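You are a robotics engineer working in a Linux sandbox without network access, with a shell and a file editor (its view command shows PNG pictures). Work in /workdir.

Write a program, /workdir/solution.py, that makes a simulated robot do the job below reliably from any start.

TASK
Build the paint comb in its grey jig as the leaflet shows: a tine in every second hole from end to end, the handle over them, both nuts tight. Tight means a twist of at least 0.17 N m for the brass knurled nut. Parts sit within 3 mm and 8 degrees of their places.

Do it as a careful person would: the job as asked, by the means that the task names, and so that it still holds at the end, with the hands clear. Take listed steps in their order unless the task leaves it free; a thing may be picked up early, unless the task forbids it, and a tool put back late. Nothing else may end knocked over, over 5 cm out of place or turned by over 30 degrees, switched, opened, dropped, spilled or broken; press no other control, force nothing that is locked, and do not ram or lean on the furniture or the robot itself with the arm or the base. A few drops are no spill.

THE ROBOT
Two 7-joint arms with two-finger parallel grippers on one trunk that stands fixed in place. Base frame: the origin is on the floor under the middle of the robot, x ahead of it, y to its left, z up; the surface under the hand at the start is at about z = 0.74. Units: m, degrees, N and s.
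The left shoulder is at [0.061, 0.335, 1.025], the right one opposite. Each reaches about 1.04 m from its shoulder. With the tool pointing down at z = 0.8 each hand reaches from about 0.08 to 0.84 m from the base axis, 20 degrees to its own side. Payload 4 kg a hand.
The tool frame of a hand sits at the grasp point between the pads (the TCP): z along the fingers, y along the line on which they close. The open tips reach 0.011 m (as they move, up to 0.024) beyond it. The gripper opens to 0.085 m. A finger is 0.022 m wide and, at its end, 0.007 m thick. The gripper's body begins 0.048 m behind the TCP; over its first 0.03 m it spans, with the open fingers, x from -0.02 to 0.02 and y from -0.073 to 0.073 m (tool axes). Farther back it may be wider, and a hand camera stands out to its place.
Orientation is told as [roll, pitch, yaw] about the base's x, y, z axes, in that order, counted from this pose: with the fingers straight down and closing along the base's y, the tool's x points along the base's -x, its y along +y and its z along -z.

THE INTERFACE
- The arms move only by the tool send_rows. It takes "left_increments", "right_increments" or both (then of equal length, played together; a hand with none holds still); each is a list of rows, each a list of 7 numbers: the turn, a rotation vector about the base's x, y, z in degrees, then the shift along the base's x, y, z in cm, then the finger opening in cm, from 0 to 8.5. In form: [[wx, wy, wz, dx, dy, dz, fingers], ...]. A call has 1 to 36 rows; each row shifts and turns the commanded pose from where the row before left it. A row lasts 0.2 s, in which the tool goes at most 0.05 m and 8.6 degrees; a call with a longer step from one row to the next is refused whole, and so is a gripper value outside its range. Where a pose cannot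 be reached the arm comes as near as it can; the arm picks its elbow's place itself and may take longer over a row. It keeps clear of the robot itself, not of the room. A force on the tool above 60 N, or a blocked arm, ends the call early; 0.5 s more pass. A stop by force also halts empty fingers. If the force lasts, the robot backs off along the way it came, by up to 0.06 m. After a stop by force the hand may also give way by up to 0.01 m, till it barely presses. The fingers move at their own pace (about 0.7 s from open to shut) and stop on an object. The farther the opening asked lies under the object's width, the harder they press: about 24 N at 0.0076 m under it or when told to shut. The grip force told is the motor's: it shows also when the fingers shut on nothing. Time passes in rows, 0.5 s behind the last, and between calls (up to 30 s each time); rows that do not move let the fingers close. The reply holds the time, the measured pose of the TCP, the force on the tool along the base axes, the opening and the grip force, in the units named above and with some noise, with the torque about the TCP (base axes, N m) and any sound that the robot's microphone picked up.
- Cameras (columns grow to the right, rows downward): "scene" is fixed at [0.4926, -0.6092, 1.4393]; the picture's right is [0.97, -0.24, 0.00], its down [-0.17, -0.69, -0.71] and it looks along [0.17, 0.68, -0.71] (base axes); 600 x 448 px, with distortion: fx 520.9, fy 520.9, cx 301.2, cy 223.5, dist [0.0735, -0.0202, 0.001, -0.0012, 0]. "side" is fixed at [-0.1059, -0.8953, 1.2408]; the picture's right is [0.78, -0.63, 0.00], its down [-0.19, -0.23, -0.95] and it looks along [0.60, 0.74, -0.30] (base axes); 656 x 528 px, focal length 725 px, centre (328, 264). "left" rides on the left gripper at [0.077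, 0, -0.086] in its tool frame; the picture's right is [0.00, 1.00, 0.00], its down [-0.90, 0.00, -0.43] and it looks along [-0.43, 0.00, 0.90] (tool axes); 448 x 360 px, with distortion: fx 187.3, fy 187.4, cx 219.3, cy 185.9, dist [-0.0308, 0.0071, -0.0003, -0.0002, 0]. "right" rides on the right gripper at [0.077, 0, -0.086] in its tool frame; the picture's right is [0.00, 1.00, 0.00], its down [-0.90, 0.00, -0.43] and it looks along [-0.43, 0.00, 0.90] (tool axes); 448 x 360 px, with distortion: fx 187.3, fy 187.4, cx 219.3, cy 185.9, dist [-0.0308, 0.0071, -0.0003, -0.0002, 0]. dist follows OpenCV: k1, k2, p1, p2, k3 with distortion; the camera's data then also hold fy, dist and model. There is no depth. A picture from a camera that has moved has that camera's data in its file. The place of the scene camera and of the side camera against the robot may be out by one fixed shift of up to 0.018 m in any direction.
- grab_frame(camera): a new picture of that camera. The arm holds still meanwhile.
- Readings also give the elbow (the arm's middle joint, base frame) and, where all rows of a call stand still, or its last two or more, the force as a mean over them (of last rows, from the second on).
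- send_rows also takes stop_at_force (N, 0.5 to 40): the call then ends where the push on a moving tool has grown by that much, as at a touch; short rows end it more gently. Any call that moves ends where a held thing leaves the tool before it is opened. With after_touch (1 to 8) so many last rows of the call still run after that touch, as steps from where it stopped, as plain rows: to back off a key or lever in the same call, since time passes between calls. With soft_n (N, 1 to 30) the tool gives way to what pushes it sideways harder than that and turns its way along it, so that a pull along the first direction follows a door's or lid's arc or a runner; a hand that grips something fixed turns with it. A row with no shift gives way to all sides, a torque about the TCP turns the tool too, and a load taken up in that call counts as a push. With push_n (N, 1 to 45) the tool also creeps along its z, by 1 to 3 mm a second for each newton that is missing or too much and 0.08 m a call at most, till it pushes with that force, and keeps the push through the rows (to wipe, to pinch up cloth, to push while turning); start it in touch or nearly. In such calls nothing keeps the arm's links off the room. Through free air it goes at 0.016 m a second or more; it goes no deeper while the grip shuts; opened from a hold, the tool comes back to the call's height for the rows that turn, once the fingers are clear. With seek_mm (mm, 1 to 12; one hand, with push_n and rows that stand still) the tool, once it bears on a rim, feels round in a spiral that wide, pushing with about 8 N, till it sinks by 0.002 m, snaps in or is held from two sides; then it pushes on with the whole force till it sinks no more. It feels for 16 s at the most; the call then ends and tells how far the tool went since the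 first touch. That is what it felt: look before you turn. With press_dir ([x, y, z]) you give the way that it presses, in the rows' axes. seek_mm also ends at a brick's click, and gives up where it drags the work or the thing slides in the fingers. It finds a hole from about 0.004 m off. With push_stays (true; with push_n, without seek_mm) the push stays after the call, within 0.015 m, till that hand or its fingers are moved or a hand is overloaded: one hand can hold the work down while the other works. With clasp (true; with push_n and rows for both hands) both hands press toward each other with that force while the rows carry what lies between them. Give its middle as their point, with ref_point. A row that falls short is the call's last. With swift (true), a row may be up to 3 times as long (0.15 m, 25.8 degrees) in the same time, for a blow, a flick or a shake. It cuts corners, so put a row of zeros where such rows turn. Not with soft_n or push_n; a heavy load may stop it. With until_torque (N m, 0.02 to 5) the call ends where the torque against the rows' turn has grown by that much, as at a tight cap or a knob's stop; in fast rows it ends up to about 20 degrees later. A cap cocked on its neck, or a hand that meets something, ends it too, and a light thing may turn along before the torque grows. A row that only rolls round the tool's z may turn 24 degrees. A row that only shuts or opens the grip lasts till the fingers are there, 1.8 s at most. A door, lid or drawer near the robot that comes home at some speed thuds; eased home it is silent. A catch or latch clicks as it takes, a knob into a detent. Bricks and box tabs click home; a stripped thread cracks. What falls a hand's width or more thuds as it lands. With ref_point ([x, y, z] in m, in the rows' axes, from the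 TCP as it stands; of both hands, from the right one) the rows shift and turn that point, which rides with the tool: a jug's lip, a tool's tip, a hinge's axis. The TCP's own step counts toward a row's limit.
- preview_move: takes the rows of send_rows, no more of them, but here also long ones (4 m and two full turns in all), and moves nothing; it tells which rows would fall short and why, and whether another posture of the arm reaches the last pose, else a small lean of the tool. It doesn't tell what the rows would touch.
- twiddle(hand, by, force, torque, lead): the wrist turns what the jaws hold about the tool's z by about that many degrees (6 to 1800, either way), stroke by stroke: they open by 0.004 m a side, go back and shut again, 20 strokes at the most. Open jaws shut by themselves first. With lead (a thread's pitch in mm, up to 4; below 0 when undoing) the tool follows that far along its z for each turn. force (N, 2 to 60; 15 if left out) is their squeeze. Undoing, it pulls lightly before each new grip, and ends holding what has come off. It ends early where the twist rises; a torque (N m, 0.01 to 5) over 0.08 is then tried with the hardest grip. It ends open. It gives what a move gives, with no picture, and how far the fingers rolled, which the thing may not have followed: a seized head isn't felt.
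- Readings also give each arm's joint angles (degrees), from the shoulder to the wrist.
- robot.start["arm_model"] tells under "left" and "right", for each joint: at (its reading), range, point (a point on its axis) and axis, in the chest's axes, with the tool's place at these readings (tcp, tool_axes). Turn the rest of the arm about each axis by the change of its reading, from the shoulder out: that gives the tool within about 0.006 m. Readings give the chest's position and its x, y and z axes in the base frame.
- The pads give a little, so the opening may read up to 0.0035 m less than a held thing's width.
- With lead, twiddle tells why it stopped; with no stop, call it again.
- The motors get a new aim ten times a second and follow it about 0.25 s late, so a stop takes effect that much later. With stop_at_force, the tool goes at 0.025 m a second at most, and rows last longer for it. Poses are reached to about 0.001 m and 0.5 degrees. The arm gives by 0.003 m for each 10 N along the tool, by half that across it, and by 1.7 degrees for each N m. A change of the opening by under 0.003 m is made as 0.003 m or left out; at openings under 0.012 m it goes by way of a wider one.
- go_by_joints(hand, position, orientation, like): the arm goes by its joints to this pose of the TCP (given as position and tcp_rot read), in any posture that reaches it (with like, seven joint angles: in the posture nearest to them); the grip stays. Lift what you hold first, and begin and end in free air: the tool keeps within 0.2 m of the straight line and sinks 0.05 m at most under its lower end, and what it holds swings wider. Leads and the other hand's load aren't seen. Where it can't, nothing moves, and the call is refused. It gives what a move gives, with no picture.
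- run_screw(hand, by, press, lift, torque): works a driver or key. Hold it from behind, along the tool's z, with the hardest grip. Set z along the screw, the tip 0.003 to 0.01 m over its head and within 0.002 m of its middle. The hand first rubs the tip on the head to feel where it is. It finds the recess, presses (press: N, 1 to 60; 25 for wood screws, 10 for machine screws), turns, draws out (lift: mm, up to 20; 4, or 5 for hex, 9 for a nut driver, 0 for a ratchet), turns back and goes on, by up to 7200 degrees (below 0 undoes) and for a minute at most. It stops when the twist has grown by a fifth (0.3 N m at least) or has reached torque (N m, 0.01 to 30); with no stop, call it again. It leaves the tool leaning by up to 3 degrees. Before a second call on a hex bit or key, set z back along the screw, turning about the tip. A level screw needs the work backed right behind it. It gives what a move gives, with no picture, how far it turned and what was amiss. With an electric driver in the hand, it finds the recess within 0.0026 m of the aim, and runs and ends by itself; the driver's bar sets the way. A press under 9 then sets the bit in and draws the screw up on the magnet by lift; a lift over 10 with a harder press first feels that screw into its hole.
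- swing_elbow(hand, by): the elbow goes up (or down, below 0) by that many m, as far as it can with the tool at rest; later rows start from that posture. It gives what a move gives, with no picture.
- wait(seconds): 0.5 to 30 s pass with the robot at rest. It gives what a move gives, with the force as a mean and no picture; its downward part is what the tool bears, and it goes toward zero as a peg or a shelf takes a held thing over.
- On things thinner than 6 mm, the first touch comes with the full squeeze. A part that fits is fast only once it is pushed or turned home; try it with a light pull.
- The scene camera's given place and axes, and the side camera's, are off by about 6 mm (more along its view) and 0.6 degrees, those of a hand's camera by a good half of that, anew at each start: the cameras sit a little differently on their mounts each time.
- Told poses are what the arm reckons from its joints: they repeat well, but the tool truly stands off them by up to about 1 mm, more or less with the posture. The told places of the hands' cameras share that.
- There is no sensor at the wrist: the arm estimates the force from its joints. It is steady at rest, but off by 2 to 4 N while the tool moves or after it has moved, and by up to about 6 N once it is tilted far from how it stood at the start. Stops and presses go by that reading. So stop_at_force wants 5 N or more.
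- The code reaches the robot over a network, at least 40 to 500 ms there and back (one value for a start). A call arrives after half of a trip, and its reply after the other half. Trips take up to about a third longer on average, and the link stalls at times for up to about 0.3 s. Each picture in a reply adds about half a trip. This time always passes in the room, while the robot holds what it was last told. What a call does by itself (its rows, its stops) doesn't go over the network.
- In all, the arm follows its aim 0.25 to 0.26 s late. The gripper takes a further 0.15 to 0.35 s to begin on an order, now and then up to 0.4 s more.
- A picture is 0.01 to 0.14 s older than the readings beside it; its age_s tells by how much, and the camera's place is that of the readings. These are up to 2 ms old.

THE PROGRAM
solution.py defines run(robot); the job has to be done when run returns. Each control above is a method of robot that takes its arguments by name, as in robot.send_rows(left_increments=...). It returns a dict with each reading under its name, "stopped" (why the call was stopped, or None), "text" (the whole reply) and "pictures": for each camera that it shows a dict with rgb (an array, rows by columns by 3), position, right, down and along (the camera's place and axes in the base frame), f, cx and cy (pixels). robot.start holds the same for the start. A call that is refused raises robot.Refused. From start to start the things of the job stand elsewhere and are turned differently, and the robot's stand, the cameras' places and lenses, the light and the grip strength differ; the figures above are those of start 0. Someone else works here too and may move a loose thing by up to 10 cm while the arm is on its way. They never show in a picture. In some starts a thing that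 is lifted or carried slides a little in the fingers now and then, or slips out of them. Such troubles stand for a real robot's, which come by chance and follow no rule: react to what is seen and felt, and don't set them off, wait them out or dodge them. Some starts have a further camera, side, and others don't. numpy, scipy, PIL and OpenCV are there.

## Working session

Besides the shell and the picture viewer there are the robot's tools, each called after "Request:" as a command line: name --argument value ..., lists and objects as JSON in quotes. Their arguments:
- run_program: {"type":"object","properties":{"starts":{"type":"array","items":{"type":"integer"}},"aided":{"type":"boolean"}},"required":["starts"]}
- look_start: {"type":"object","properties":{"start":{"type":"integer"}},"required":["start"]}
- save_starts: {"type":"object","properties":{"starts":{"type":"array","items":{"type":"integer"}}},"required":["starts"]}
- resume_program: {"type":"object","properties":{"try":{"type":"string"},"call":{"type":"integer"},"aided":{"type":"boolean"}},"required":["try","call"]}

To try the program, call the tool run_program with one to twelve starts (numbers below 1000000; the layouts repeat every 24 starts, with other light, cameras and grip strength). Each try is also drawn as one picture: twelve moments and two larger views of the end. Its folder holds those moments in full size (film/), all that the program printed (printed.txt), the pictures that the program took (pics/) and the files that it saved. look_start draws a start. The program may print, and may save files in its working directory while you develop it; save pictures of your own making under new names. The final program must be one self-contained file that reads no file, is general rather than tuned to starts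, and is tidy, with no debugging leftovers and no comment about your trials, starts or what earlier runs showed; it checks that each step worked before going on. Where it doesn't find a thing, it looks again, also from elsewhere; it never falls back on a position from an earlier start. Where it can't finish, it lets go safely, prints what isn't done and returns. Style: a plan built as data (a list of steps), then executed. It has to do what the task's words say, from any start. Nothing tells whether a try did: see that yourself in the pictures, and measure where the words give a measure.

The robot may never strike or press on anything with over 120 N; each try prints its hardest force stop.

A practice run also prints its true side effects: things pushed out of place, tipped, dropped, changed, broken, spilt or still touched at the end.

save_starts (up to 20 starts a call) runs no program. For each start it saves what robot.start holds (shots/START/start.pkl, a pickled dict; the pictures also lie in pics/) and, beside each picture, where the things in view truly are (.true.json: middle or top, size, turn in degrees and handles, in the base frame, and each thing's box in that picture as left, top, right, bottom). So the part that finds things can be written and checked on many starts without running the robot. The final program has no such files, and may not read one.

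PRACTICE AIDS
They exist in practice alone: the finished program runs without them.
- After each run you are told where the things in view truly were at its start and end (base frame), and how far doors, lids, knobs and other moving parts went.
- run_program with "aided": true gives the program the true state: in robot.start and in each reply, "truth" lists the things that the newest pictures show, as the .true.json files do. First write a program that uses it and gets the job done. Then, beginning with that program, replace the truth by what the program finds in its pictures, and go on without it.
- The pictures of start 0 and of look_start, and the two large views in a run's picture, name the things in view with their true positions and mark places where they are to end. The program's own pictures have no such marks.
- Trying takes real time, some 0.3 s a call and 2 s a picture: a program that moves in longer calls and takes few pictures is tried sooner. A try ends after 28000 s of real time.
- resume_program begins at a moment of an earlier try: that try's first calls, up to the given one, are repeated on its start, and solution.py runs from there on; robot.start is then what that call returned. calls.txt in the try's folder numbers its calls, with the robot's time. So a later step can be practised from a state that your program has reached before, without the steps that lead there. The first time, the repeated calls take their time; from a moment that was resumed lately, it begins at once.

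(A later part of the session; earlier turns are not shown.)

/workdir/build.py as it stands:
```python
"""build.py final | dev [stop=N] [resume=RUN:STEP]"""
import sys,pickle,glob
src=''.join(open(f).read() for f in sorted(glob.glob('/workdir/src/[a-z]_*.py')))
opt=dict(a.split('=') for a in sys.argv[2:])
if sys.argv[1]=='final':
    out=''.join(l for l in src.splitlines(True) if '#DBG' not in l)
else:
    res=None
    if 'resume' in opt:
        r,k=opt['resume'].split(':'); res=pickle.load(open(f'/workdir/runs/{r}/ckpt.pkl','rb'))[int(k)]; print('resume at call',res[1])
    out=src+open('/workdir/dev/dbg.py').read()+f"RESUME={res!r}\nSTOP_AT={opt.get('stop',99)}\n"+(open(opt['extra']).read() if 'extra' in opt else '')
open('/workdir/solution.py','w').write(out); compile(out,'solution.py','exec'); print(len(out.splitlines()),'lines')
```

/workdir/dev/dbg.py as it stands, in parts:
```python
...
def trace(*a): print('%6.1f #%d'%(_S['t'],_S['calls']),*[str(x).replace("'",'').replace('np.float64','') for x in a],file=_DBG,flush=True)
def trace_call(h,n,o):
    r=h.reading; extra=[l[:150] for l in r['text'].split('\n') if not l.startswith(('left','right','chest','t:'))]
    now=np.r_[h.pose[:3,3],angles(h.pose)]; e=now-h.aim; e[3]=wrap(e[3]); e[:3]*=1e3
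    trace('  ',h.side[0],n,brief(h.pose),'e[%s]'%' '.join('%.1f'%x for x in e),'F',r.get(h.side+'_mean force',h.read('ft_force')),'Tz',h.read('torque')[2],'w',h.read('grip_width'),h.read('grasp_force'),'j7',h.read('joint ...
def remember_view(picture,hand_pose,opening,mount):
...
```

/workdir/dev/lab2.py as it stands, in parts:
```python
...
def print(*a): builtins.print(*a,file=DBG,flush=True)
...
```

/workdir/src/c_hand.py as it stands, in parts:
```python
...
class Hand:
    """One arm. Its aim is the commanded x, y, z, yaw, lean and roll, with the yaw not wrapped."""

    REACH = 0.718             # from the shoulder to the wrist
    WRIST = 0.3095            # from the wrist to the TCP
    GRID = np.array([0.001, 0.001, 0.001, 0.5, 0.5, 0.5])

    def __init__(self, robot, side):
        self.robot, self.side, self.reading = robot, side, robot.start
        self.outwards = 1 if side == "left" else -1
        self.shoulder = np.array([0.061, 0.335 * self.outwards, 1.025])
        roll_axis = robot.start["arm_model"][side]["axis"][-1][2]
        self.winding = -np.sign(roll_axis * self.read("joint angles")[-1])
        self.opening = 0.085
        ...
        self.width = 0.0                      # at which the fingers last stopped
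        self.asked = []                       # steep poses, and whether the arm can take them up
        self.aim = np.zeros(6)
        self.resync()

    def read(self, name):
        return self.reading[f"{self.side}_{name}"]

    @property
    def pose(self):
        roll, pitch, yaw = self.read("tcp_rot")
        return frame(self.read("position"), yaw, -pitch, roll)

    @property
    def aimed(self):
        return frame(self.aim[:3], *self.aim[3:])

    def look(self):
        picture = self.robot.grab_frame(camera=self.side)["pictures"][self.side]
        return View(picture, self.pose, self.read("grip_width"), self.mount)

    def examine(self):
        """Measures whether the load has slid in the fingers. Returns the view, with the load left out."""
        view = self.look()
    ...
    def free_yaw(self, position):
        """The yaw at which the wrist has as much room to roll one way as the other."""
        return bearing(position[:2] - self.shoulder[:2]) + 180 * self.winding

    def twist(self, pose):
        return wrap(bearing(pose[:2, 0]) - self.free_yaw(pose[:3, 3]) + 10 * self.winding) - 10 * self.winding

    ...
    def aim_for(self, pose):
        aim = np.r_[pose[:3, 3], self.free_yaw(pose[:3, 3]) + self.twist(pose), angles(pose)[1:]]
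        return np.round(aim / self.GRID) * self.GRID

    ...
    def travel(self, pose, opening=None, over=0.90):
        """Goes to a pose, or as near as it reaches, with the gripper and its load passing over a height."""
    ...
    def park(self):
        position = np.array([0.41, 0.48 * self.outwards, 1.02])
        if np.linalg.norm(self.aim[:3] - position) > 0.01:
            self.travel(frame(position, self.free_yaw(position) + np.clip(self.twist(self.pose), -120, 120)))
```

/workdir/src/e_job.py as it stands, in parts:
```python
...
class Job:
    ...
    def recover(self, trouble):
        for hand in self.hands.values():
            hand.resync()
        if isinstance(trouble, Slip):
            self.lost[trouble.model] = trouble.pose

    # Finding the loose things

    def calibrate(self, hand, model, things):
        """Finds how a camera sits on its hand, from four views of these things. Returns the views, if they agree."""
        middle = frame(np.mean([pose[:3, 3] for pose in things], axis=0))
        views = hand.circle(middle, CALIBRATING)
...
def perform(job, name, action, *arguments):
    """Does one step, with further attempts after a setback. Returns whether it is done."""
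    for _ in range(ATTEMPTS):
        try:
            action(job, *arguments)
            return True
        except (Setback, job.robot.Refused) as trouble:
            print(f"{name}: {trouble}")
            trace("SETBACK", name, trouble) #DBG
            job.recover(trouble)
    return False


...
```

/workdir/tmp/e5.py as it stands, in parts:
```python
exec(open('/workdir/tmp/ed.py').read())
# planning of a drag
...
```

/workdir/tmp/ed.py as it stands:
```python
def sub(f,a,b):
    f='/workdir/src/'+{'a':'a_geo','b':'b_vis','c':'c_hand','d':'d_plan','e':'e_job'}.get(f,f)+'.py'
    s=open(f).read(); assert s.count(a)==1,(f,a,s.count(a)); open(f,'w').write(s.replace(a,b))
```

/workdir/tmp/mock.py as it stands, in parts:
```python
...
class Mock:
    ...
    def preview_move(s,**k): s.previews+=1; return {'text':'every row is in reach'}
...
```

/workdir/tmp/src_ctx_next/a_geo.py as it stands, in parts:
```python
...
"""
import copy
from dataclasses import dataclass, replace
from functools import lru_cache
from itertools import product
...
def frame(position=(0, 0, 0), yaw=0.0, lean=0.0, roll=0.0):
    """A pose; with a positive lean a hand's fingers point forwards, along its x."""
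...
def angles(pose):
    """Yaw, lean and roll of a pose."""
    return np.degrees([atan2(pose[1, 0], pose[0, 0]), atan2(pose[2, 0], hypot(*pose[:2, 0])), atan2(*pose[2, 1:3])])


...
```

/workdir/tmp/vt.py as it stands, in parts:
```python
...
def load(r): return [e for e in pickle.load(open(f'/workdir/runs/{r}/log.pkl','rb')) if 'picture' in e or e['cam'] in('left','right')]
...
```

```bash
cd /workdir; ls runs/026_start3 | head; grep -n "fell short" runs/026_start3/debug.txt | head -30; awk '{c=substr($2,2)+0} c>=318 && c<=346' runs/026_start3/debug.txt | grep -v "   view" | cut -c1-260
```

```text
calls.txt
ckpt.pkl
debug.txt
film
film.png
log.pkl
pics
printed.txt
solution.py
357: 384.7 #229 SETBACK put a tine into hole 9 the left arm fell short
527: 566.4 #342 SETBACK set the handle over the tines the left arm fell short
535: 570.6 #347 SETBACK set the handle over the tines the left arm fell short
543: 574.9 #352 SETBACK set the handle over the tines the left arm fell short
551: 579.1 #357 SETBACK set the handle over the tines the left arm fell short
559: 583.3 #362 SETBACK set the handle over the tines the left arm fell short
567: 587.6 #367 SETBACK set the handle over the tines the left arm fell short
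575: 591.8 #372 SETBACK set the handle over the tines the left arm fell short
583: 596.1 #377 SETBACK set the handle over the tines the left arm fell short
591: 600.3 #382 SETBACK set the handle over the tines the left arm fell short
599: 604.8 #387 SETBACK set the handle over the tines the left arm fell short
607: 609.0 #392 SETBACK set the handle over the tines the left arm fell short
615: 613.3 #397 SETBACK set the handle over the tines the left arm fell short
623: 617.7 #402 SETBACK set the handle over the tines the left arm fell short
631: 622.0 #407 SETBACK set the handle over the tines the left arm fell short
639: 626.2 #412 SETBACK set the handle over the tines the left arm fell short
 525.1 #318 work (623.1 43.6 792.0|6.8 0.0 0.0) 1.0 1.0 (-1.0 0.1 0.0|-1.2 0.0 0.0)
 525.1 #318 work (623.1 43.6 792.0|6.8 0.0 0.0) 1.0 1.0 (-1.0 0.1 0.0|0.1 0.0 0.0)
 525.1 #318 work (623.1 43.6 792.0|6.8 0.0 0.0) 1.0 1.0 (0.0 0.0 0.0|-0.0 0.0 0.0)
 525.1 #318 work (542.7 33.9 792.0|6.8 0.0 0.0) 0.35 0.38 (-1.2 -0.6 0.0|-0.0 0.0 0.0)
 527.4 #319    r 4 (653.2 26.6 900.4|-83.3 0.1 0.4) e[0.2 -0.4 0.4 0.2 0.1 0.4] F [0.08, 1.49, -0.03] Tz 0.06 w 0.0212 0.0 j7 60.7  
 527.4 #320 work (623.5 43.5 792.0|6.8 0.0 0.0) 1.0 1.0 (0.4 -0.2 0.0|0.0 0.0 0.0)
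 527.4 #320 sits tine (-0.7 0.5 0.0|-0.0 0.0 0.0) 1.0
 527.4 #320 STEP 9 set the handle over the tines
 532.0 #321    r 18 (410.0 -480.0 1020.2|-137.3 0.3 0.4) e[-0.0 0.0 0.2 0.2 0.3 0.4] F [0.01, 1.89, 1.16] Tz 0.03 w 0.0212 0.0 j7 63.7  
 534.1 #322    l 7 (501.7 527.9 890.1|-28.2 -0.9 -0.5) e[-0.3 1.9 0.1 -0.2 -0.9 -0.5] F [0.59, -1.88, 0.74] Tz -0.11 w 0.0851 0.0 j7 -161.1  
 537.6 #324    l 13 (603.5 558.4 890.5|-118.2 -0.6 -0.6) e[-0.5 1.4 0.5 -0.2 -0.6 -0.6] F [-0.12, -0.7, 0.93] Tz -0.03 w 0.0851 0.0 j7 -72.7  
 541.2 #326    l 13 (635.0 455.7 890.2|151.9 -0.9 -0.5) e[0.0 0.7 0.2 -0.1 -0.9 -0.5] F [-0.19, 0.53, 0.17] Tz 0.04 w 0.0851 0.1 j7 2.7  
 544.7 #328    l 13 (533.2 425.1 890.2|62.0 -1.1 -0.4) e[-0.8 1.1 0.2 0.0 -1.1 -0.4] F [2.69, -0.31, 1.02] Tz -0.17 w 0.0851 0.0 j7 75.0  
 544.7 #329 locate handle [((568.4 484.6 745.5|-133.5 2.8 0.0), (0.93))]
 544.7 #329 stock handle [(568.4 484.6 745.5|-133.5 2.8 0.0)] 
 544.7 #329 TRUE handle err [ 0. -1. -0.] tilt 3 3 w (-1.7 445.2 -24.4|-140.3 2.8 0.0)
 544.7 #329 plan handle (568.4 484.6 745.5|-133.5 2.8 0.0)  3.0 (left, (569.4 485.7 793.1|-133.5 0.0 0.0), (0, 0, 0.0316))
 550.9 #330    l 25 (568.7 486.9 870.1|-133.7 0.1 -0.3) e[-0.3 0.9 0.1 -0.2 0.1 -0.3] F [1.53, -1.45, 1.16] Tz -0.01 w 0.032 0.1 j7 -68.4  
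 550.9 #331 sighted handle (568.4 484.5 745.7|-133.3 2.8 0.0) 1.0 off (0.1 0.1 0.2|0.2 -0.0 0.0)
 552.6 #332    l 4 (568.3 486.8 828.1|-133.7 0.2 -0.3) e[-0.7 0.8 0.1 -0.2 0.2 -0.3] F [-0.39, -2.0, 1.85] Tz 0.13 w 0.032 0.1 j7 -70.5  
 553.9 #333    l 3 (568.8 485.7 828.3|-133.7 0.1 -0.3) e[-0.2 -0.3 0.3 -0.2 0.1 -0.3] F [-0.52, -1.21, 2.79] Tz 0.1 w 0.032 0.0 j7 -70.6  
 556.4 #334    l 9 (569.2 485.6 793.4|-133.7 0.1 -0.3) e[0.2 -0.4 0.4 -0.2 0.1 -0.3] F [1.0, 0.2, 1.7] Tz 0.07 w 0.032 0.2 j7 -72.1 6 
 556.4 #335 sighted handle (568.6 484.5 745.4|-133.2 2.8 0.0) 1.0 off (-0.2 0.1 -0.3|0.1 -0.0 0.0)
 557.9 #336    l 1 (569.2 485.6 793.4|-133.7 0.2 -0.3) e[0.2 -0.4 0.4 -0.2 0.2 -0.3] F [1.11, 0.25, 1.53] Tz 0.07 w 0.0179 32.3 j7 -72.1  
 559.2 #337    l 3 (568.5 486.3 828.9|-133.7 0.1 -0.3) e[-0.5 0.3 0.9 -0.2 0.1 -0.3] F [0.2, -1.6, -2.0] Tz -0.05 w 0.0179 32.6 j7 -70.5  
 563.4 #338    l 15 (618.5 84.9 917.3|-172.8 -2.3 -0.3) e[0.5 1.9 0.3 0.2 0.2 -0.3] F [0.09, -0.02, -1.32] Tz -0.05 w 0.0179 32.0 j7 -65.7  
 563.4 #339 held handle (-0.2 0.9 0.7|0.4 -0.7 0.0) 0.99 abs (0.8 0.9 -47.3|0.4 1.9 -0.0)
 563.4 #339 work (624.5 42.7 792.0|7.1 0.0 0.0) 0.94 0.92 (0.8 -0.9 0.0|0.3 0.0 0.0)
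 564.6 #340    l 4 (618.5 84.9 917.4|-172.7 -2.3 -0.3) e[-5.5 40.9 23.4 0.8 -0.3 -0.3] F [0.1, -0.5, -2.0] Tz -0.04 w 0.0179 32.6 j7 -65.7  
 565.5 #341    l 4 (618.9 84.0 917.1|-172.7 -2.3 -0.3) e[-5.1 40.0 23.1 0.8 -0.3 -0.3] F [-0.1, -1.0, -1.6] Tz -0.03 w 0.0179 32.7 j7 -65.7  
 566.4 #342    l 4 (619.7 84.1 915.7|-172.7 -2.3 -0.3) e[-4.3 40.1 21.7 0.8 -0.3 -0.3] F [-0.4, -1.0, -1.0] Tz -0.01 w 0.0179 32.8 j7 -65.6  
 566.4 #342 SETBACK set the handle over the tines the left arm fell short
 567.7 #343    l 3 (618.4 83.0 915.9|-173.7 -1.9 0.2) e[-0.6 0.0 -0.1 -0.2 0.1 0.2] F [0.57, 0.0, -0.51] Tz -0.03 w 0.0179 32.4 j7 -64.6  
 567.7 #344 held handle (-0.1 -0.3 -0.6|-0.1 0.3 0.0) 1.0 abs (0.7 0.6 -47.9|0.3 2.2 -0.0)
 567.7 #344 work (624.4 43.1 792.0|7.0 0.0 0.0) 0.9 0.81 (-0.0 0.4 0.0|-0.0 0.0 0.0)
 568.9 #345    l 4 (619.3 80.4 914.6|-173.7 -1.9 0.2) e[-3.7 36.4 19.6 -0.2 0.1 0.2] F [2.5, -0.3, -1.1] Tz -0.07 w 0.0179 33.0 j7 -65.3  
 569.8 #346    l 4 (619.2 80.3 914.6|-173.7 -1.9 0.2) e[-3.8 36.3 19.6 -0.2 0.1 0.2] F [2.6, -0.2, -1.3] Tz -0.07 w 0.0179 32.1 j7 -65.3  
```

```bash
cd /workdir; cat src/b_vis.py | sed -n 1,250p
```

```text
# ------------------------------------------------------------------ seeing

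class View:
    """One picture of a hand's camera, with its colour classes and the part that the hand hides."""

    def __init__(self, picture, hand_pose, opening, mount):
        u, _, vt = np.linalg.svd(np.array([picture["right"], picture["down"], picture["along"]], float).T)
        self.told = np.eye(4)
        self.told[:3, :3], self.told[:3, 3] = u @ vt, picture["position"]
        self.focal = np.array([picture["f"], picture.get("fy", picture["f"])])
        self.centre = np.array([picture["cx"], picture["cy"]])
        self.dist = np.array(picture.get("dist", np.zeros(5)), float)
        self.remount(mount)
        self.rgb = cv2.GaussianBlur(np.asarray(picture["rgb"], np.float32), (0, 0), 0.6)
        self.open = np.ones(self.rgb.shape[:2], np.float32)
        self.hide([apply(hand_pose, solid) for solid in finger_solids(opening)])
        self.tints = self._classify()
        self.items = remember_view(picture, hand_pose, opening, mount) #DBG

    def remount(self, mount):
        self.camera = self.told @ mount
        self.to_camera = inverse(self.camera)

    def _classify(self):
        """Colour classes from 0 to 1, judged against the grey of the table."""
        shades = np.log(self.rgb + 4) @ np.float32([(1, 0, 1 / 3), (-1, -1, 1 / 3), (0, 1, 1 / 3)])
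        red, blue, light = np.moveaxis(shades, 2, 0)
        table = (self.open > 0) & (abs(red) < 0.15) & (abs(blue - 0.05) < 0.14) & (light > 4.5) & (light < 5.45)
        if table.sum() > 500:
            red, blue, light = np.moveaxis(shades - np.median(shades[table], 0), 2, 0)
        else:
            red, blue, light = red, blue - 0.05, light - 5.0
        plain = ramp(abs(red) + abs(blue - 0.03), 0.30, 0.18)
        yellow = ramp(-blue - 1.6 * red, 0.12, 0.35) * ramp(red, -0.12, -0.02)
        teal = ramp(red, -0.08, -0.35) * ramp(blue - 0.3 * red, -0.08, 0.04)
        return {"dark": ramp(light, -0.05, -0.55) * plain,
                "beech": ramp(red + 0.35 * blue, 0.085, 0.145) * ramp(red, 0.10, 0.18),
                "teal": teal,
                "not teal": 1 - teal,
                "green": ramp(red, 0.05, -0.30) * ramp(blue - 0.3 * red, -0.03, -0.12),
                "brass": np.maximum(yellow, ramp(light, 0.33, 0.45) * ramp(red, 0.14, 0.08))}

    def project(self, points):
        local = apply(self.to_camera, points)
        depth = np.maximum(local[..., 2], 0.005)
        x, y = np.clip(local[..., 0] / depth, -9, 9), np.clip(local[..., 1] / depth, -9, 9)
        k1, k2, p1, p2, k3 = self.dist
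        r = np.minimum(x * x + y * y, 3.0)
        scale = 1 + r * (k1 + r * (k2 + r * k3))
        return np.stack([x * scale + 2 * p1 * x * y + p2 * (r + 2 * x * x),
                         y * scale + 2 * p2 * x * y + p1 * (r + 2 * y * y)], -1) * self.focal + self.centre

    def hide(self, solids):
        """Leaves out the parts of the picture that these convex solids cover."""
        for solid in solids:
            hull = cv2.convexHull(np.round(self.project(solid)).astype(np.int32))
            cv2.fillConvexPoly(self.open, hull, 0.0)
            cv2.polylines(self.open, [hull], True, 0.0, 3)

    def without(self, solids, above=0.0):
        view = copy.copy(self)
        view.open = self.open.copy()
        view.hide([solid for solid in solids if solid[:, 2].max() > above])
        return view

    @staticmethod
    def sample(image, pixels):
        pixels = np.asarray(pixels, np.float32)
        flat = pixels.reshape(len(pixels), -1, 2)
        values = cv2.remap(np.asarray(image, np.float32), flat[..., 0], flat[..., 1], cv2.INTER_LINEAR)
        return values.reshape(pixels.shape[:-1] + image.shape[2:])

    def shows(self, pixels):
        return self.sample(self.open, pixels) > 0.99


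@dataclass
class Marks:
    """Points of a model, each measured in a view along one direction."""
    view: View
    points: np.ndarray
    directions: np.ndarray
    places: np.ndarray
    spread: float             # pixels
    worth: np.ndarray         # what each mark adds to the proof of the sides, and of the ends

    def misses(self, pose):
        return (self.view.project(apply(pose, self.points)) * self.directions).sum(1) - self.places

    def agreement(self, pose):
        sides, ends = self.worth[abs(self.misses(pose)) < 1.2].sum(0)
        return min(sides, 1) * (0.4 + 0.6 * min(ends, 1))


def outline(view, model, pose):
    """Points on the model's silhouette and the outward directions there."""
    hulls = []
    for solid in model.solids:
        pixels = view.project(apply(pose, solid))
        order = cv2.convexHull(pixels.astype(np.float32), returnPoints=False).ravel()
        corners, pixels = solid[order], pixels[order]
        sides = np.roll(pixels, -1, 0) - pixels
        lengths = np.linalg.norm(sides, axis=1) + 1e-9
        hulls.append((corners, pixels, np.c_[sides[:, 1], -sides[:, 0]] / lengths[:, None], lengths))
    points, directions = [], []
    for corners, _, normals, lengths in hulls:
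        counts = np.clip(np.round(lengths / 2.5), 1, 80).astype(int)
        side = np.repeat(np.arange(len(counts)), counts)
        along = np.concatenate([(np.arange(n) + 0.5) / n for n in counts])[:, None]
        points.append(corners[side] * (1 - along) + np.roll(corners, -1, 0)[side] * along)
        directions.append(normals[side])
    points, directions = np.vstack(points), np.vstack(directions)
    beyond = view.project(apply(pose, points)) + 0.7 * directions
    free = np.ones(len(points), bool)
    for _, pixels, normals, _ in hulls:
        free &= (beyond @ normals.T - (pixels * normals).sum(1)).max(1) > 0
    return points[free], directions[free]


def profiles(view, model, pose, reach):
    """Looks along lines across the silhouette. Returns its marks, the lines' steps and how edge-like these are."""
    points, directions = outline(view, model, pose)
    pixels = view.project(apply(pose, points))
    steps = np.arange(-reach - 2, reach + 2.1, 0.5)
    lines = pixels[:, None] + steps[None, :, None] * directions[:, None]
    colour, tint, shown = view.sample(view.rgb, lines), view.sample(view.tints[model.tint], lines), view.shows(lines)
    slope = np.linalg.norm(colour[:, 2:] - colour[:, :-2], axis=2)
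    crest = (slope / (ndimage.maximum_filter1d(slope, 7) + 1e-6)) ** 2
    sharp = slope / (ndimage.uniform_filter1d(colour[:, 1:-1].mean(2), 13) + 4)
    # beside a dark thing there may be a shadow that is darker still
    if model.tint == "dark":
        leaving = ramp(tint[:, :-8], 0.0, 0.2) * ramp(sharp[:, 3:-3], 0.03, 0.11)
    else:
        leaving = ramp(tint[:, :-8] - tint[:, 8:], 0.1, 0.5) * ramp(sharp[:, 3:-3], 0.005, 0.04)
    shown = shown[:, :-8] & shown[:, 8:]
    merit = np.where(shown, crest[:, 3:-3] * leaving, 0.25)
    in_view = shown[:, shown.shape[1] // 2]
    lengthwise = view.project(apply(pose, points + (0.001, 0, 0))) - pixels
    at_end = abs((lengthwise * directions).sum(1)) > 0.6 * np.linalg.norm(lengthwise, axis=1)
    groups = np.c_[~at_end, at_end] | model.is_round
    worth = groups / np.maximum(groups[in_view].sum(0), np.maximum(groups.sum(0) * (0.4, 0.25), 1))
    return Marks(view, points, directions, (pixels * directions).sum(1), 0.5, worth), steps[4:-4], merit


def edge_marks(view, model, pose, reach):
    """Finds the model's silhouette within reach pixels of where the pose puts it."""
    marks, steps, merit = profiles(view, model, pose, reach + 1)
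    best = (merit * np.exp(-0.5 * (steps / (reach + 0.5)) ** 2))[:, 2:-2].argmax(1)
    window = best[:, None] + np.arange(5)
    peak = np.take_along_axis(merit, window, 1)
    weights = np.maximum(peak - 0.4 * peak.max(1, keepdims=True), 0) + 1e-9
    found = peak[:, 2] > 0.35
    places = marks.places + (weights * steps[window]).sum(1) / weights.sum(1)
    worth = marks.worth[found]
    if model.is_round:
        worth[:, 1] = 1 / max(found.sum(), 1)
    return Marks(view, marks.points[found], marks.directions[found], places[found], marks.spread, worth)


def hole_marks(view, model, pose, reach):
    """Finds the model's holes, as colourless spots, within reach pixels of where the pose puts them."""
    points, places, expected = [], [], 0
    for hole in model.holes:
        centre = apply(pose, hole)
        pixel = view.project(centre)
        radius = view.focal[0] * model.bore / 2 / max(apply(view.to_camera, centre)[2], 0.05)
        size = int(reach + 1.7 * radius + 3)
        grid = np.dstack(np.meshgrid(np.arange(-size, size + 1), np.arange(-size, size + 1))) + np.round(pixel)
        distance = np.linalg.norm(grid - pixel, axis=2)
        if radius < 1.4 or not view.shows(grid)[distance < radius + 2].all():
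            continue
        expected += 1
        colour = view.sample(view.rgb, grid) @ np.float32((-1, 1, 0) if model.tint == "teal" else (1, 0, -1))
        palest = np.where(distance <= reach, cv2.GaussianBlur(colour, (0, 0), 0.6 * radius), np.inf).argmin()
        spot = grid.reshape(-1, 2)[palest]
        for _ in range(2):
            distance = np.linalg.norm(grid - spot, axis=2)
            core, ring = distance < 1.2 * radius + 1.2, abs(distance - 1.3 * radius - 2) < 1
            around = np.median(colour[ring])
            depth = around - colour[core].min()
            weights = ramp(around - colour, 0.25 * depth, 0.6 * depth + 1e-6) * core + 1e-9
            spot = (weights[..., None] * grid).sum((0, 1)) / weights.sum()
        if depth > 0.15 * around > 0 and np.percentile(colour[ring], 15) > around - 0.6 * depth:
            points += [hole, hole]
            places += list(spot)
    return Marks(view, np.reshape(points, (-1, 3)), np.tile(np.eye(2), (len(points) // 2, 1)), np.array(places),
                 0.15, np.full((len(points), 2), 0.5 / max(expected, 1)))


def gradient(misses, freedom, step):
    """How the misses change when each part of a step changes by as much as it is free to."""
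    error = misses(step)
    return np.array([misses(step + 0.01 * change) - error for change in np.diag(freedom)[freedom > 0]]).T / 0.01


def solve(misses, freedom, step):
    """Improves a step by robust least squares; each of its parts is expected to lie within its freedom."""
    free, slopes = freedom > 0, gradient(misses, freedom, step)
    scaled = step[free] / freedom[free]
    error = misses(step) - slopes @ scaled
    for tolerance in (8, 4, 2, 2, 2):
        weights = 1 / (1 + ((error + slopes @ scaled) / tolerance) ** 2)
        scaled = -np.linalg.solve(slopes.T @ (weights[:, None] * slopes) + np.eye(free.sum()),
                                  slopes.T @ (weights * error))
    step = np.zeros(len(step))
    step[free] = scaled * freedom[free]
    return step


def consensus(sights, guess, freedom):
    """The step from a guess that puts most of the silhouettes on edges. A sight is a view and a model."""
    reach, slopes, merits = 24, [], []
    for view, model in sights:
        marks, _, merit = profiles(view, model, guess, reach)
        slopes.append(gradient(lambda step: marks.misses(guess @ nudge(step)), freedom, np.zeros(6)))
        merits.append(merit * (marks.worth @ (0.6, 0.4))[:, None] / len(sights))
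    slopes, merits = np.vstack(slopes).astype(np.float32), np.vstack(merits)
    scatter = np.random.default_rng(0).normal(size=(2400, slopes.shape[1])).astype(np.float32)
    best, rows = 0 * scatter[:1], np.arange(len(slopes))
    for scale in (1, 0.3, 0.1, 0.04):
        blur = np.clip(0.4 * scale * np.linalg.norm(slopes, axis=1).mean(), 1, 6)
        trials = np.vstack([best, np.resize(best, scatter.shape) + scale * scatter])
        columns = np.clip(2 * (trials @ slopes.T + reach) + 0.5, 0, 4 * reach).astype(np.intp)
        scores = ndimage.gaussian_filter1d(merits, blur)[rows, columns].sum(1) * np.hypot(1, blur / 2)
        best = trials[np.argsort(0.01 * (trials ** 2).sum(1) - scores)[:int(60 * scale) + 4]]
    step = np.zeros(6)
    step[freedom > 0] = best[0] * freedom[freedom > 0]
    return step


def polish(sights, guess, freedom, step, finder, reaches):
    """Draws a step from a guess onto marks. Returns the step and how well it agrees, from 0 to 1."""
    for reach in reaches:
        found = [finder(view, model, guess @ nudge(step), reach) for view, model in sights]
        step = solve(lambda trial: np.hstack([marks.misses(guess @ nudge(trial)) / marks.spread for marks in found]),
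                     freedom, step)
    return step, np.mean([marks.agreement(guess @ nudge(step)) for marks in found])


def fit(sights, guess, freedom):
    """Fits a thing by its silhouette and then, more finely, by its holes. Returns its pose and a score up to 1."""
    sights = [(view, model) for view, model in sights
              if view.shows(view.project(apply(guess, filling(model)))).mean() > 0.1]
    if not sights:
        return guess, 0.0
    step, score = polish(sights, guess, freedom, consensus(sights, guess, freedom), edge_marks, (2, 1.5))
    pose = guess @ nudge(step)
    drilled = [(view, model) for view, model in sights if model.holes]
    if drilled and score > 0.2:
        step, agreement = polish(drilled, pose, freedom / 4, np.zeros(6), hole_marks, (3, 2))
```

```bash
cd /workdir; cat > tmp/elb.py <<'E'
import pickle,base64,io,glob,sys
class U(pickle.Unpickler):
    def persistent_load(s,p): return p
for r in sorted(glob.glob('/workdir/runs/%s*'%sys.argv[1])):
    try: ck=pickle.load(open(r+'/ckpt.pkl','rb'))
    except Exception as e: continue
    out=[]
    for k,(n,c,s) in ck.items():
        st=U(io.BytesIO(base64.b64decode(s))).load()
        h=st['hand']
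        if h: 
            rd=st['hands'][h]['reading']; out.append('%s%d'%(h[0],rd[h+'_elbow'][2]*100))
    rd=st['hands']['left']['reading']
    print(r[-12:],' '.join(out),'| L',rd['left_elbow'],rd['left_joint angles'])
E
python tmp/elb.py 025; python tmp/elb.py 026
```

```text
s/026_start1 r124 l129 l133 l120 l132 | L [0.3459, 0.2418, 1.32] [18.3, 45.0, 27.1, 71.7, -20.3, 67.8, -115.1]
/026_start11 r128 l125 l130 l120 r119 r120 l130 r123 l124 l128 l131 | L [0.345, 0.229, 1.3179] [20.7, 45.5, 26.8, 70.9, -20.2, 67.7, -114.9]
/026_start12 r131 l133 l134 l124 l132 r122 r121 l129 l127 l124 l133 | L [0.311, 0.199, 1.336] [28.9, 41.8, 37.7, 82.6, -26.3, 64.7, -108.1]
/026_start13 r132 l130 l131 l121 r120 r122 r124 r124 r126 l120 l127 | L [0.3089, 0.1021, 1.2762] [44.0, 52.6, 64.6, 79.5, -47.2, 77.2, -94.8]
/026_start16 r130 l133 l135 l132 l133 l132 l133 l133 l131 l126 l133 | L [0.3161, 0.2111, 1.336] [26.4, 41.6, 41.5, 84.7, -29.2, 64.6, -105.3]
/026_start19 r127 l131 l136 l128 l123 l134 l135 l136 l131 l128 l129 | L [0.3809, 0.2711, 1.2909] [11.3, 50.7, 6.1, 56.5, -4.8, 73.1, 43.1]
/026_start20 r123 l126 l133 l122 l131 l133 l132 l127 l127 l132 r120 | L [0.1241, 0.3951, 1.436] [-41.7, 12.8, -22.4, 97.8, 5.2, 70.2, 115.4]
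/026_start22 r122 l125 l129 l132 l132 l130 l131 l128 l134 | L [0.3239, 0.269, 1.3461] [14.2, 40.2, 0.0, 101.0, 1.3, -10.6, -0.9]
/026_start23 r123 l126 l128 l120 l127 l130 r119 l126 r120 l119 l128 | L [0.3821, 0.2507, 1.2839] [14.8, 51.6, 29.5, 58.7, -23.6, 74.8, -116.1]
s/026_start3 r131 l128 l131 l121 r129 r131 l126 r120 r120 | L [0.1091, 0.513, 1.401] [101.1, -27.6, 101.9, 99.0, 27.6, 77.4, -147.0]
s/026_start6 r130 l131 l133 l133 l132 r126 r117 r116 | L [0.221, 0.2399, 1.4032] [32.7, 25.1, 80.7, 100.1, -25.6, 76.8, -89.1]
s/026_start8 r124 l126 l131 l131 l135 l129 l133 l133 l125 l120 l135 | L [0.2892, 0.199, 1.352] [31.1, 38.5, 27.7, 85.0, -19.4, 61.2, -112.6]
```

```bash
cd /workdir; cat src/b_vis.py | sed -n 250,480p
```

```text
        step, agreement = polish(drilled, pose, freedom / 4, np.zeros(6), hole_marks, (3, 2))
        if agreement > 0.6:
            return pose @ nudge(step), score + 0.3 * (1 - score)
    return pose, score


def refit(view, model, guess, freedom):
    return fit([(view, model)], guess, freedom)


def recheck(view, model, pose, freedom):
    """Fits a thing again, however it lies, with a freedom that is counted from the level."""
    level = frame(pose[:3, 3], angles(pose)[0])
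    lie = inverse(level) @ pose
    found, score = refit(view, model.moved(lie), level, freedom)
    return found @ lie, score


def candidates(view, model, level, around, radius):
    """Level poses, best first, where the model's plan covers a patch of its own colour."""
    length, width, height = model.plan
    cell = 0.003 if length > 0.1 else 0.0015
    count = fft.next_fast_len(int((2 * radius + length + 0.03) / cell))
    axis = (np.arange(count) - count // 2) * cell
    x, y = np.meshgrid(axis, axis)
    pixels = view.project(np.dstack([x + around[0], y + around[1], np.full(x.shape, level + height)]))
    evidence = (view.sample(view.tints[model.tint], pixels) - 0.4) * view.shows(pixels)
    spectrum = fft.rfft2(evidence.astype(np.float32))
    best, yaws = np.full(x.shape, -1.0), np.zeros(x.shape)
    for yaw in np.arange(0, 180, 4) if length > width else [0]:
        c, s = np.cos(np.radians(yaw)), np.sin(np.radians(yaw))
        outside = (np.maximum(abs(c * x + s * y) - length / 2, abs(c * y - s * x) - width / 2)
                   if length > width else np.hypot(x, y) - width / 2)
        inner, band = outside < 0, (outside > 0.003) & (outside < 0.003 + min(0.012, width / 2))
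        kernel = fft.ifftshift(inner / inner.sum() - band / band.sum()).astype(np.float32)
        score = fft.irfft2(spectrum * fft.rfft2(kernel), x.shape)
        yaws[score > best] = yaw
        best = np.maximum(best, score)
    best[np.hypot(x, y) > radius] = -1
    poses = []
    while len(poses) < model.count + 2 and best.max() > 0.25:
        k = np.unravel_index(best.argmax(), best.shape)
        poses.append(frame((x[k] + around[0], y[k] + around[1], level), yaws[k]))
        best[np.hypot(x - x[k], y - y[k]) < max(0.015, length / 3)] = -1
    return poses


def distinct(model, fits):
    """Of poses with their scores, the good ones that are not the same thing again, the surest first."""
    poses = []
    for pose, score in sorted(fits, key=lambda entry: -entry[1]):
        if score > model.least_score and all(apart(pose, other) > model.plan[1] * 0.7 for other in poses):
            poses.append(pose)
    return poses[:model.count]


def find(view, model, around, radius):
    """The poses of the upright things of this kind that one view shows within a radius of a pose."""
    fits = [refit(view, model, guess, model.freedom)
            for guess in candidates(view, model, model.levels[0], around[:2, 3], radius)]
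    trace("find", model.name, [(brief(p), round(q, 2)) for p, q in fits if q > 0.3]) #DBG
    view.items += [(model, p, "%.2f" % q) for p, q in fits] #DBG
    return distinct(model, fits)


def rod_evidence(views, starts, ends, radius):
    """How much each of these lines looks like a thin steel rod, from 0 to 1."""
    points = starts[:, None] + np.linspace(0.1, 0.95, 12)[:, None] * (ends - starts)[:, None]
    total, count = 0.0, 5.0
    for view in views:
        pixels = view.project(points)
        along = pixels[:, -1] - pixels[:, 0]
        length = np.linalg.norm(along, axis=1, keepdims=True) + 1e-6
        half = view.focal[0] * radius / np.maximum(apply(view.to_camera, points)[..., 2:], 0.05)
        across = half * (-1, -0.45, 0, 0.45, 1) + (-1.8, 0, 0, 0, 1.8)
        lines = pixels[:, :, None] + across[..., None] * (along[:, ::-1] * (1, -1) / length)[:, None, None]
        shades = view.sample(view.rgb, lines) @ np.float32([(1 / 3, 1), (1 / 3, 0), (1 / 3, -1)])
        inner, outer = shades[:, :, 1:-1], shades[:, :, (0, -1)]
        brighter, darker = inner.max(2) - outer.max(2), outer.min(2) - inner.min(2)
        excess = np.maximum(brighter[..., 0], 0) + np.maximum(darker, 0).sum(2)
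        shown = view.shows(pixels) & (length > 5 * half[:, 0])
        total = total + (ramp(excess / (outer[..., 0].mean(2) + 20), 0.02, 0.25) * shown).sum(1)
        count = count + shown.sum(1)
    return total / count


def carve(views, model, around, radius, solids):
    """Lumps of the model's colour that the views agree on, each as its middle and its longest direction."""
    cell = 0.003 if model.is_round else 0.005
    axis = np.arange(-radius, radius, cell)
    grid = np.stack(np.meshgrid(axis + around[0, 3], axis + around[1, 3], np.arange(TABLE + 0.003, 0.89, cell)), -1)
    votes = 0
    for view in views:
        tinted = ramp(view.tints[model.tint], 0.2, 0.6)
        verdicts = tinted * view.open - 0.7 * (1 - tinted) * view.without(solids).open
        votes = votes + view.sample(verdicts, view.project(grid))
    labels, _ = ndimage.label(votes > 1.2)
    lumps = []
    for number, part in enumerate(ndimage.find_objects(labels), 1):
        inside = labels[part] == number
        points, weights = grid[part][inside], (votes[part][inside] - 1) ** 2
        if 0.02 < len(points) * cell ** 3 / np.prod(np.ptp(np.vstack(model.solids), axis=0)) < 12:
            lumps.append((weights.sum(), np.average(points, 0, weights), longest_direction(points, weights)))
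    return [lump[1:] for lump in sorted(lumps, key=lambda lump: -lump[0])[:model.count + 3]]


def coverage(views, model, pose):
    """How well a round thing's colour fills its silhouettes and ends there, from 0 to 1."""
    inside, outside = [], []
    for view in views:
        points, directions = outline(view, model, pose)
        centre = view.project(apply(pose, model.middle))
        spokes = view.project(apply(pose, points)) - centre
        for values, pixels in ((inside, centre + np.multiply.outer((0.35, 0.55, 0.75), spokes)),
                               (outside, centre + 1.3 * spokes + 1.5 * directions)):
            values.extend(view.sample(view.tints[model.tint], pixels)[view.shows(pixels)])
    return sum(inside) / (len(inside) + 40) - sum(outside) / (len(outside) + 13)


def fit_upright(views, model, middle):
    """Fits a round thing that stands upright about there; it is set on its level if that is near."""
    sights = [(view, model) for view in views]
    pose, score = fit(sights, frame(middle - model.middle), leeway(3, 3, 4))
    level = min(model.levels, key=lambda level: abs(level - pose[2, 3]))
    if abs(level - pose[2, 3]) < 0.003:
        return fit(sights, raised(pose, level - pose[2, 3]), leeway(2, 2, 0))
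    return pose, score


def fit_tine(views, middle):
    """Fits a tine by its head and, unless it hangs in a hole, by its shaft."""
    def shaft(yaws, leans):
        poses = np.array([frame(middle, yaw, lean) for yaw in yaws for lean in leans])
        poses = poses[middle[2] - poses[:, 2, 2] * (SHAFT + TINE.middle[2]) > TABLE - 0.004]
        axes = poses[:, :3, 2]
        evidence = rod_evidence(views, middle - axes * 0.008, middle - axes * (SHAFT + 0.004), 0.002)
        best = (evidence * (1 - 0.5 * ramp(-axes[:, 2], 0, 0.4))).argmax()   # a tip seldom points up
        return poses[best] @ shift(*-TINE.middle), evidence[best]

    upright, score = fit_upright(views, TINE, middle)
    middle = apply(upright, TINE.middle)
    pose, evidence = shaft(range(0, 360, 4), range(0, 181, 4))
    if middle[2] > TINE.levels[0] and (evidence < 0.5 or tilt(pose) < 15):
        return upright, score
    for spread in (6, 3):
        pose, score = fit([(view, TINE) for view in views], pose, leeway(2, 2, 2))
        middle = apply(pose, TINE.middle)
        steps = np.linspace(-spread, spread, 13)
        pose, evidence = shaft(bearing(-pose[:3, 2]) + steps, tilt(pose) + 2 * steps)
    trace("shaft", brief(pose), round(tilt(pose), 1), round(middle[2] * 1000, 1), round(score, 2), round(evidence, 2)) #DBG
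    level = min((TABLE, BOARD), key=lambda level: abs(level + LYING_HEIGHT - middle[2]))
    if abs(level + LYING_HEIGHT - middle[2]) < 0.003:
        lean = LYING_TILT if abs(tilt(pose) - LYING_TILT) < (20 if on_clear_table(pose) else 7) else tilt(pose)
        pose = frame((*middle[:2], level + LYING_HEIGHT), bearing(-pose[:3, 2]), lean) @ shift(*-TINE.middle)
    return pose, np.sqrt(score * ramp(evidence, 0.1, 0.5))


def fit_nut(views, middle):
    """Fits a nut that lies flat or else stands on its rim or leans."""
    pose, score = fit_upright(views, NUT, middle)
    if score > 0.7:
        return pose, score
    guesses = [frame(middle, yaw, lean) @ shift(*-NUT.middle) for lean in (30, 80) for yaw in range(0, 360, 45)]
    other, agreement = max((fit([(view, NUT) for view in views], guess, leeway(3, 3, 3, 12, 12)) for guess in guesses),
                           key=lambda entry: entry[1])
    return (other, agreement - 0.1) if agreement - 0.1 > score else (pose, score)


def fit_long(views, model, middle, direction):
    """Fits a long thing, trying each way in which it may be rolled about its length."""
    sights = [(view, model) for view in views]
    fits = []
    for roll in (0, 90, -90, 30, -30, 60, -60, 120, -120, 150, -150, 180):
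        guess = frame(middle, bearing(direction), degrees(asin(direction[2])), roll) @ shift(*-model.middle * 0.8)
        pose, score = fit(sights, guess, leeway(15, 5, 5, 10 if roll else 0, 3, 2))
        if score > 0.2:
            pose, score = fit(sights, pose, leeway(6, 2, 2, 5 if roll else 0, 1, 1))
        if model.rods:
            ends = np.array([apply(pose, [(x, 0, z) for z in heights]) for x, _, heights in model.rods])
            score *= 0.6 + 0.4 * ramp(rod_evidence(views, ends[:, 0], ends[:, 1], 0.003).mean(), 0.1, 0.6)
        fits.append((pose, score if roll else score + 0.1 * score))
        if fits[0][1] > 0.85:
            break
    return max(fits, key=lambda entry: entry[1])


def locate(views, model, around, radius, known):
    """Poses and scores of things of this kind, however they lie, that several views show among known things."""
    solids = [solid for other, pose in known for solid in other.placed(pose)]
    alike = [apply(pose, solid) for other, pose in known if other.tint == model.tint for solid in other.solids]
    views = [view.without(alike) for view in views]
    fits = []
    for middle, direction in carve(views, model, around, radius, solids):
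        clear = [view.without(solids, above=middle[2] + 0.015) for view in views]
        if model.is_round:
            pose, score = (fit_tine if model is TINE else fit_nut)(clear, middle)
            fits.append((pose, 0.5 * score + 0.65 * coverage(clear, model, pose)))
        else:
            fits.append(fit_long(clear, model, middle, direction))
    trace("locate", model.name, [(brief(p), round(q, 2)) for p, q in fits]) #DBG
    for view in views: view.items += [(model, p, "%.2f" % q) for p, q in fits] #DBG
    return fits


def adjust_mount(things, freedom, points, sightings):
    """Finds how a camera truly sits on its hand from things that it saw from several sides.

    A sighting is a view, a thing's number and the pixels of these points of it.
    Returns the mount, the things as they were found and the typical miss in pixels.
    """
    def placed(step):
        return [thing @ nudge(part) for thing, part in zip(things, step[6:].reshape(-1, 6))]

    def misses(step):
        poses = placed(step)
        for view in {view for view, _, _ in sightings}:
            view.remount(nudge(step[:6]))
        return np.ravel([view.project(apply(poses[k], points)) - pixels for view, k, pixels in sightings])

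    freedom = np.r_[leeway(3, 3, 6, 0.4, 0.4, 0.4), np.tile(freedom, len(things))]
    step = np.zeros(len(freedom))
    for _ in range(4):
        step = solve(lambda trial: misses(trial) / 0.3, freedom, step)
    return nudge(step[:6]), placed(step), float(np.percentile(abs(misses(step)), 80))
```

```bash
cd /workdir; cat > solution.py <<'E'
import numpy as np
def show(r,tag):
    print(tag,r['t'],r['left_position'],r['left_tcp_rot'],r['left_joint angles'],r['left_elbow'],r['stopped'],[l[:300] for l in r['text'].split('\n') if not l.startswith(('left','right','chest','t:'))])
def run(robot):
    r=robot.start; show(r,'start')
    print(r.get('arm_model',{}).get('left',{}).get('range'))
    g=0.8
    rows=[[0,0,0,0.2,-1.0,-0.55,g]]*4+[[0,0,0,0,0,0,g]]*2
    print(robot.preview_move(left_increments=rows)['text'])
    show(robot.swing_elbow(hand='left',by=0.4),'swing')
    print(robot.preview_move(left_increments=rows)['text'])
    show(robot.send_rows(left_increments=rows),'move')
E
python - <<'E'
import pickle
s=pickle.load(open('/workdir/shots/0/start.pkl','rb'))
print(s['arm_model']['left']['range']); print(s['arm_model']['right']['range'])
E
sed -n 336,341p runs/026_start3/calls.txt | cut -c1-200
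```

```text
[[-175.0, 175.0], [-126.0, 126.0], [-175.0, 175.0], [2.0, 145.0], [-175.0, 175.0], [-117.0, 117.0], [-175.0, 175.0]]
[[-175.0, 175.0], [-126.0, 126.0], [-175.0, 175.0], [2.0, 145.0], [-175.0, 175.0], [-117.0, 117.0], [-175.0, 175.0]]
336 557.9 s send_rows
337 559.2 s send_rows
338 563.4 s send_rows
339 563.6 s grab_frame
340 564.6 s send_rows
341 565.5 s send_rows
```

Request:
resume_program --try "026_start3" --call 338

```text
start 3: the program ran to its end; ended at 566 s after 4 calls; force stops 0; side effects: cb handle is still touched; picture: runs/027_start3/film.png
truly, at the start (base frame, m): grey comb jig middle [0.624, 0.044, 0.77], turned -173.0 degrees; drilled comb bar middle [0.611, 0.322, 0.772], turned 168.0 degrees; green-headed tine middle [0.528, -0.155, 0.78], turned -90.0 degrees; green-headed tine middle [0.578, -0.155, 0.78], turned -90.0 degrees; green-headed tine middle [0.628, -0.155, 0.78], turned -90.0 degrees; green-headed tine middle [0.678, -0.155, 0.78], turned -90.0 degrees; green-headed tine middle [0.728, -0.155, 0.78], turned -90.0 degrees; teal comb handle middle [0.569, 0.486, 0.768], turned 46.0 degrees; brass knurled nut middle [0.578, -0.117, 0.754], turned -90.0 degrees; brass knurled nut middle [0.683, -0.212, 0.754], turned 118.0 degrees; comb tine board middle [0.628, -0.2, 0.769], turned -90.0 degrees; comb bar board middle [0.595, 0.406, 0.744], turned -87.0 degrees
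truly, at the end (base frame, m): grey comb jig middle [0.624, 0.044, 0.77], turned -173.0 degrees; drilled comb bar middle [0.623, 0.043, 0.815], turned -173.0 degrees; green-headed tine middle [0.623, 0.044, 0.789], turned -62.0 degrees; green-headed tine middle [0.554, 0.036, 0.789], turned -61.0 degrees; green-headed tine middle [0.588, 0.039, 0.789], turned -68.0 degrees; green-headed tine middle [0.693, 0.052, 0.789], turned -29.0 degrees; green-headed tine middle [0.658, 0.047, 0.789], turned -68.0 degrees; teal comb handle middle [0.619, 0.085, 0.892], turned 7.0 degrees; brass knurled nut middle [0.578, -0.117, 0.754], turned -90.0 degrees; brass knurled nut middle [0.683, -0.212, 0.754], turned 118.0 degrees; comb leaflet middle [0.893, 0.1, 0.873], turned -90.0 degrees; comb tine board middle [0.628, -0.2, 0.769], turned -90.0 degrees; comb bar board middle [0.595, 0.406, 0.744], turned -87.0 degrees
start 563.4 [0.6187, 0.0849, 0.9175] [-0.3, 2.3, -172.8] [175.3, -67.6, 95.2, 63.3, 69.9, 94.8, -65.7] [0.446, 0.35, 1.191] None []
[[-175.0, 175.0], [-126.0, 126.0], [-175.0, 175.0], [2.0, 145.0], [-175.0, 175.0], [-117.0, 117.0], [-175.0, 175.0]]
left hand would fall short: row 1, 2, 3, 4 (row 1: joint 1 at its end (1 is at the shoulder); short by 0.012 m and 0.0 degrees; another posture of the arm reaches the last pose)
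swing 564.6 [0.6187, 0.0849, 0.9177] [-0.3, 2.3, -172.7] [175.3, -67.6, 95.2, 63.3, 69.9, 94.8, -65.7] [0.446, 0.35, 1.191] None []
left hand would fall short: row 1, 2, 3, 4 (row 1: joint 1 at its end (1 is at the shoulder); short by 0.012 m and 0.0 degrees; another posture of the arm reaches the last pose)
move 565.6 [0.6187, 0.0849, 0.9176] [-0.3, 2.3, -172.7] [175.3, -67.6, 95.2, 63.3, 69.9, 94.8, -65.7] [0.446, 0.35, 1.191] None []
```

```bash
cd /workdir; cat > tmp/elb.py <<'E'
import pickle,base64,io,glob,sys
import numpy as np
class U(pickle.Unpickler):
    def persistent_load(s,p): return p
A={'left':[],'right':[]}
for r in sorted(glob.glob('/workdir/runs/0[12]*')):
    try: ck=pickle.load(open(r+'/ckpt.pkl','rb'))
    except Exception as e: continue
    for k,(n,c,s) in ck.items():
        try: st=U(io.BytesIO(base64.b64decode(s))).load()
        except Exception: continue
        h=st['hand']
        if h: 
            rd=st['hands'][h]['reading']
            for side in A:
                j=rd[side+'_joint angles']; A[side].append(j)
                if abs(j[0])>80 or j[1]<5 or abs(j[2])>120 or abs(j[4])>100: print(r[-12:],k,side,side==h,j,rd[side+'_position'],rd[side+'_elbow'])
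for s,a in A.items():
    a=np.array(a); print(s,len(a)); print(np.percentile(a,[0,2,25,50,75,98,100],axis=0).round())
E
python tmp/elb.py | cut -c1-170 | tail -50
```

```text
s/022_start2 5 left True [34.1, 71.3, 86.9, 45.8, 113.9, -103.2, -106.3] [0.6782, 0.2209, 0.8999] [0.3981, 0.1149, 1.1531]
s/023_start0 11 right False [30.3, 51.9, 111.0, 99.7, 131.9, -100.0, -164.0] [0.4102, -0.4788, 1.0206] [0.3561, -0.1728, 1.28]
s/023_start0 12 right False [30.3, 51.8, 111.0, 99.7, 131.9, -100.0, -164.1] [0.4102, -0.4788, 1.0206] [0.3561, -0.1728, 1.28]
s/026_start3 9 left False [101.2, -27.5, 101.9, 99.1, 27.6, 77.3, -147.0] [0.4094, 0.4812, 1.0206] [0.1091, 0.513, 1.401]
left 538
[[ -75.  -28.  -82.   24.  -57. -103. -160.]
 [ -65.   12.  -64.   26.  -49.   52. -128.]
 [ -20.   13.  -12.   57.  -22.   70.  -77.]
 [   9.   42.    6.   70.   -4.   74.   42.]
 [  27.   51.   35.   98.    4.   85.  117.]
 [  44.   66.   89.  100.   39.   95.  151.]
 [ 101.   71.  102.  101.  114.  102.  154.]]
right 538
[[ -72.   10.  -71.   25.  -36. -100. -164.]
 [ -43.   11.  -64.   26.  -12.   70. -127.]
 [ -13.   12.   -7.   55.   -6.   70. -110.]
 [  -1.   12.   10.   98.   -2.   70. -107.]
 [  19.   48.   24.   99.    4.   79.   -7.]
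 [  35.   66.   45.  100.   42.   96.  133.]
 [  49.   71.  111.  100.  132.   98.  141.]]
```

```bash
cd /workdir; cp -r src tmp/src_ctx_n2; python - <<'E'
exec(open('tmp/ed.py').read())
sub('c','''    GRID = np.array(''','''    POSTURE = [0, 30, 0, 90, 0, 70, 0]
    GRID = np.array(''')
sub('c','''    def look(self):
''','''    @property
    def is_wound_up(self):
        """Whether the shoulder or the wrist has swung through to its other side, where the joints soon run out."""
        joints = self.read("joint angles")
        return min(joints[1], joints[5]) < 0 or max(abs(joints[0]), abs(joints[4])) > 95

    def look(self):
''')
sub('c','''        position = np.array([0.41, 0.48 * self.outwards, 1.02])
        if np.linalg.norm(self.aim[:3] - position) > 0.01:
            self.travel(frame(position, self.free_yaw(position) + np.clip(self.twist(self.pose), -120, 120)))
''','''        """Takes the hand away from the table, and the arm back into its usual posture."""
        position = np.array([0.41, 0.48 * self.outwards, 1.02])
        pose = frame(position, self.free_yaw(position) + np.clip(self.twist(self.pose), -120, 120))
        if np.linalg.norm(self.aim[:3] - position) > 0.01:
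            self.travel(pose)
        if self.is_wound_up:
            with suppress(self.robot.Refused):
                self.reading = self.robot.go_by_joints(hand=self.side, position=position.tolist(), like=self.POSTURE,
                                                       orientation=[0, 0, float(angles(pose)[0])])
                trace("unwound", self.side, self.read("joint angles"), self.reading["text"][:200]) #DBG
                self.aim = self.aim_for(pose)
                self.asked.clear()
''')
sub('a','''import copy
''','''import copy
from contextlib import suppress
''')
sub('e','''            self.lost[trouble.model] = trouble.pose
''','''            self.lost[trouble.model] = trouble.pose

    def unwind(self):
        for hand in self.hands.values():
            if hand.is_wound_up:
                hand.park()
''')
sub('e','''            action(job, *arguments)
''','''            job.unwind()
            action(job, *arguments)
''')
E
sed -i "s/'j7',h.read('joint angles')\[6\]/'j7',h.read('joint angles')[6],'WOUND %s'%h.read('joint angles') if h.is_wound_up else ''/" dev/dbg.py
python build.py dev resume=026_start3:9 stop=10
```

```text
resume at call 320
1846 lines
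```

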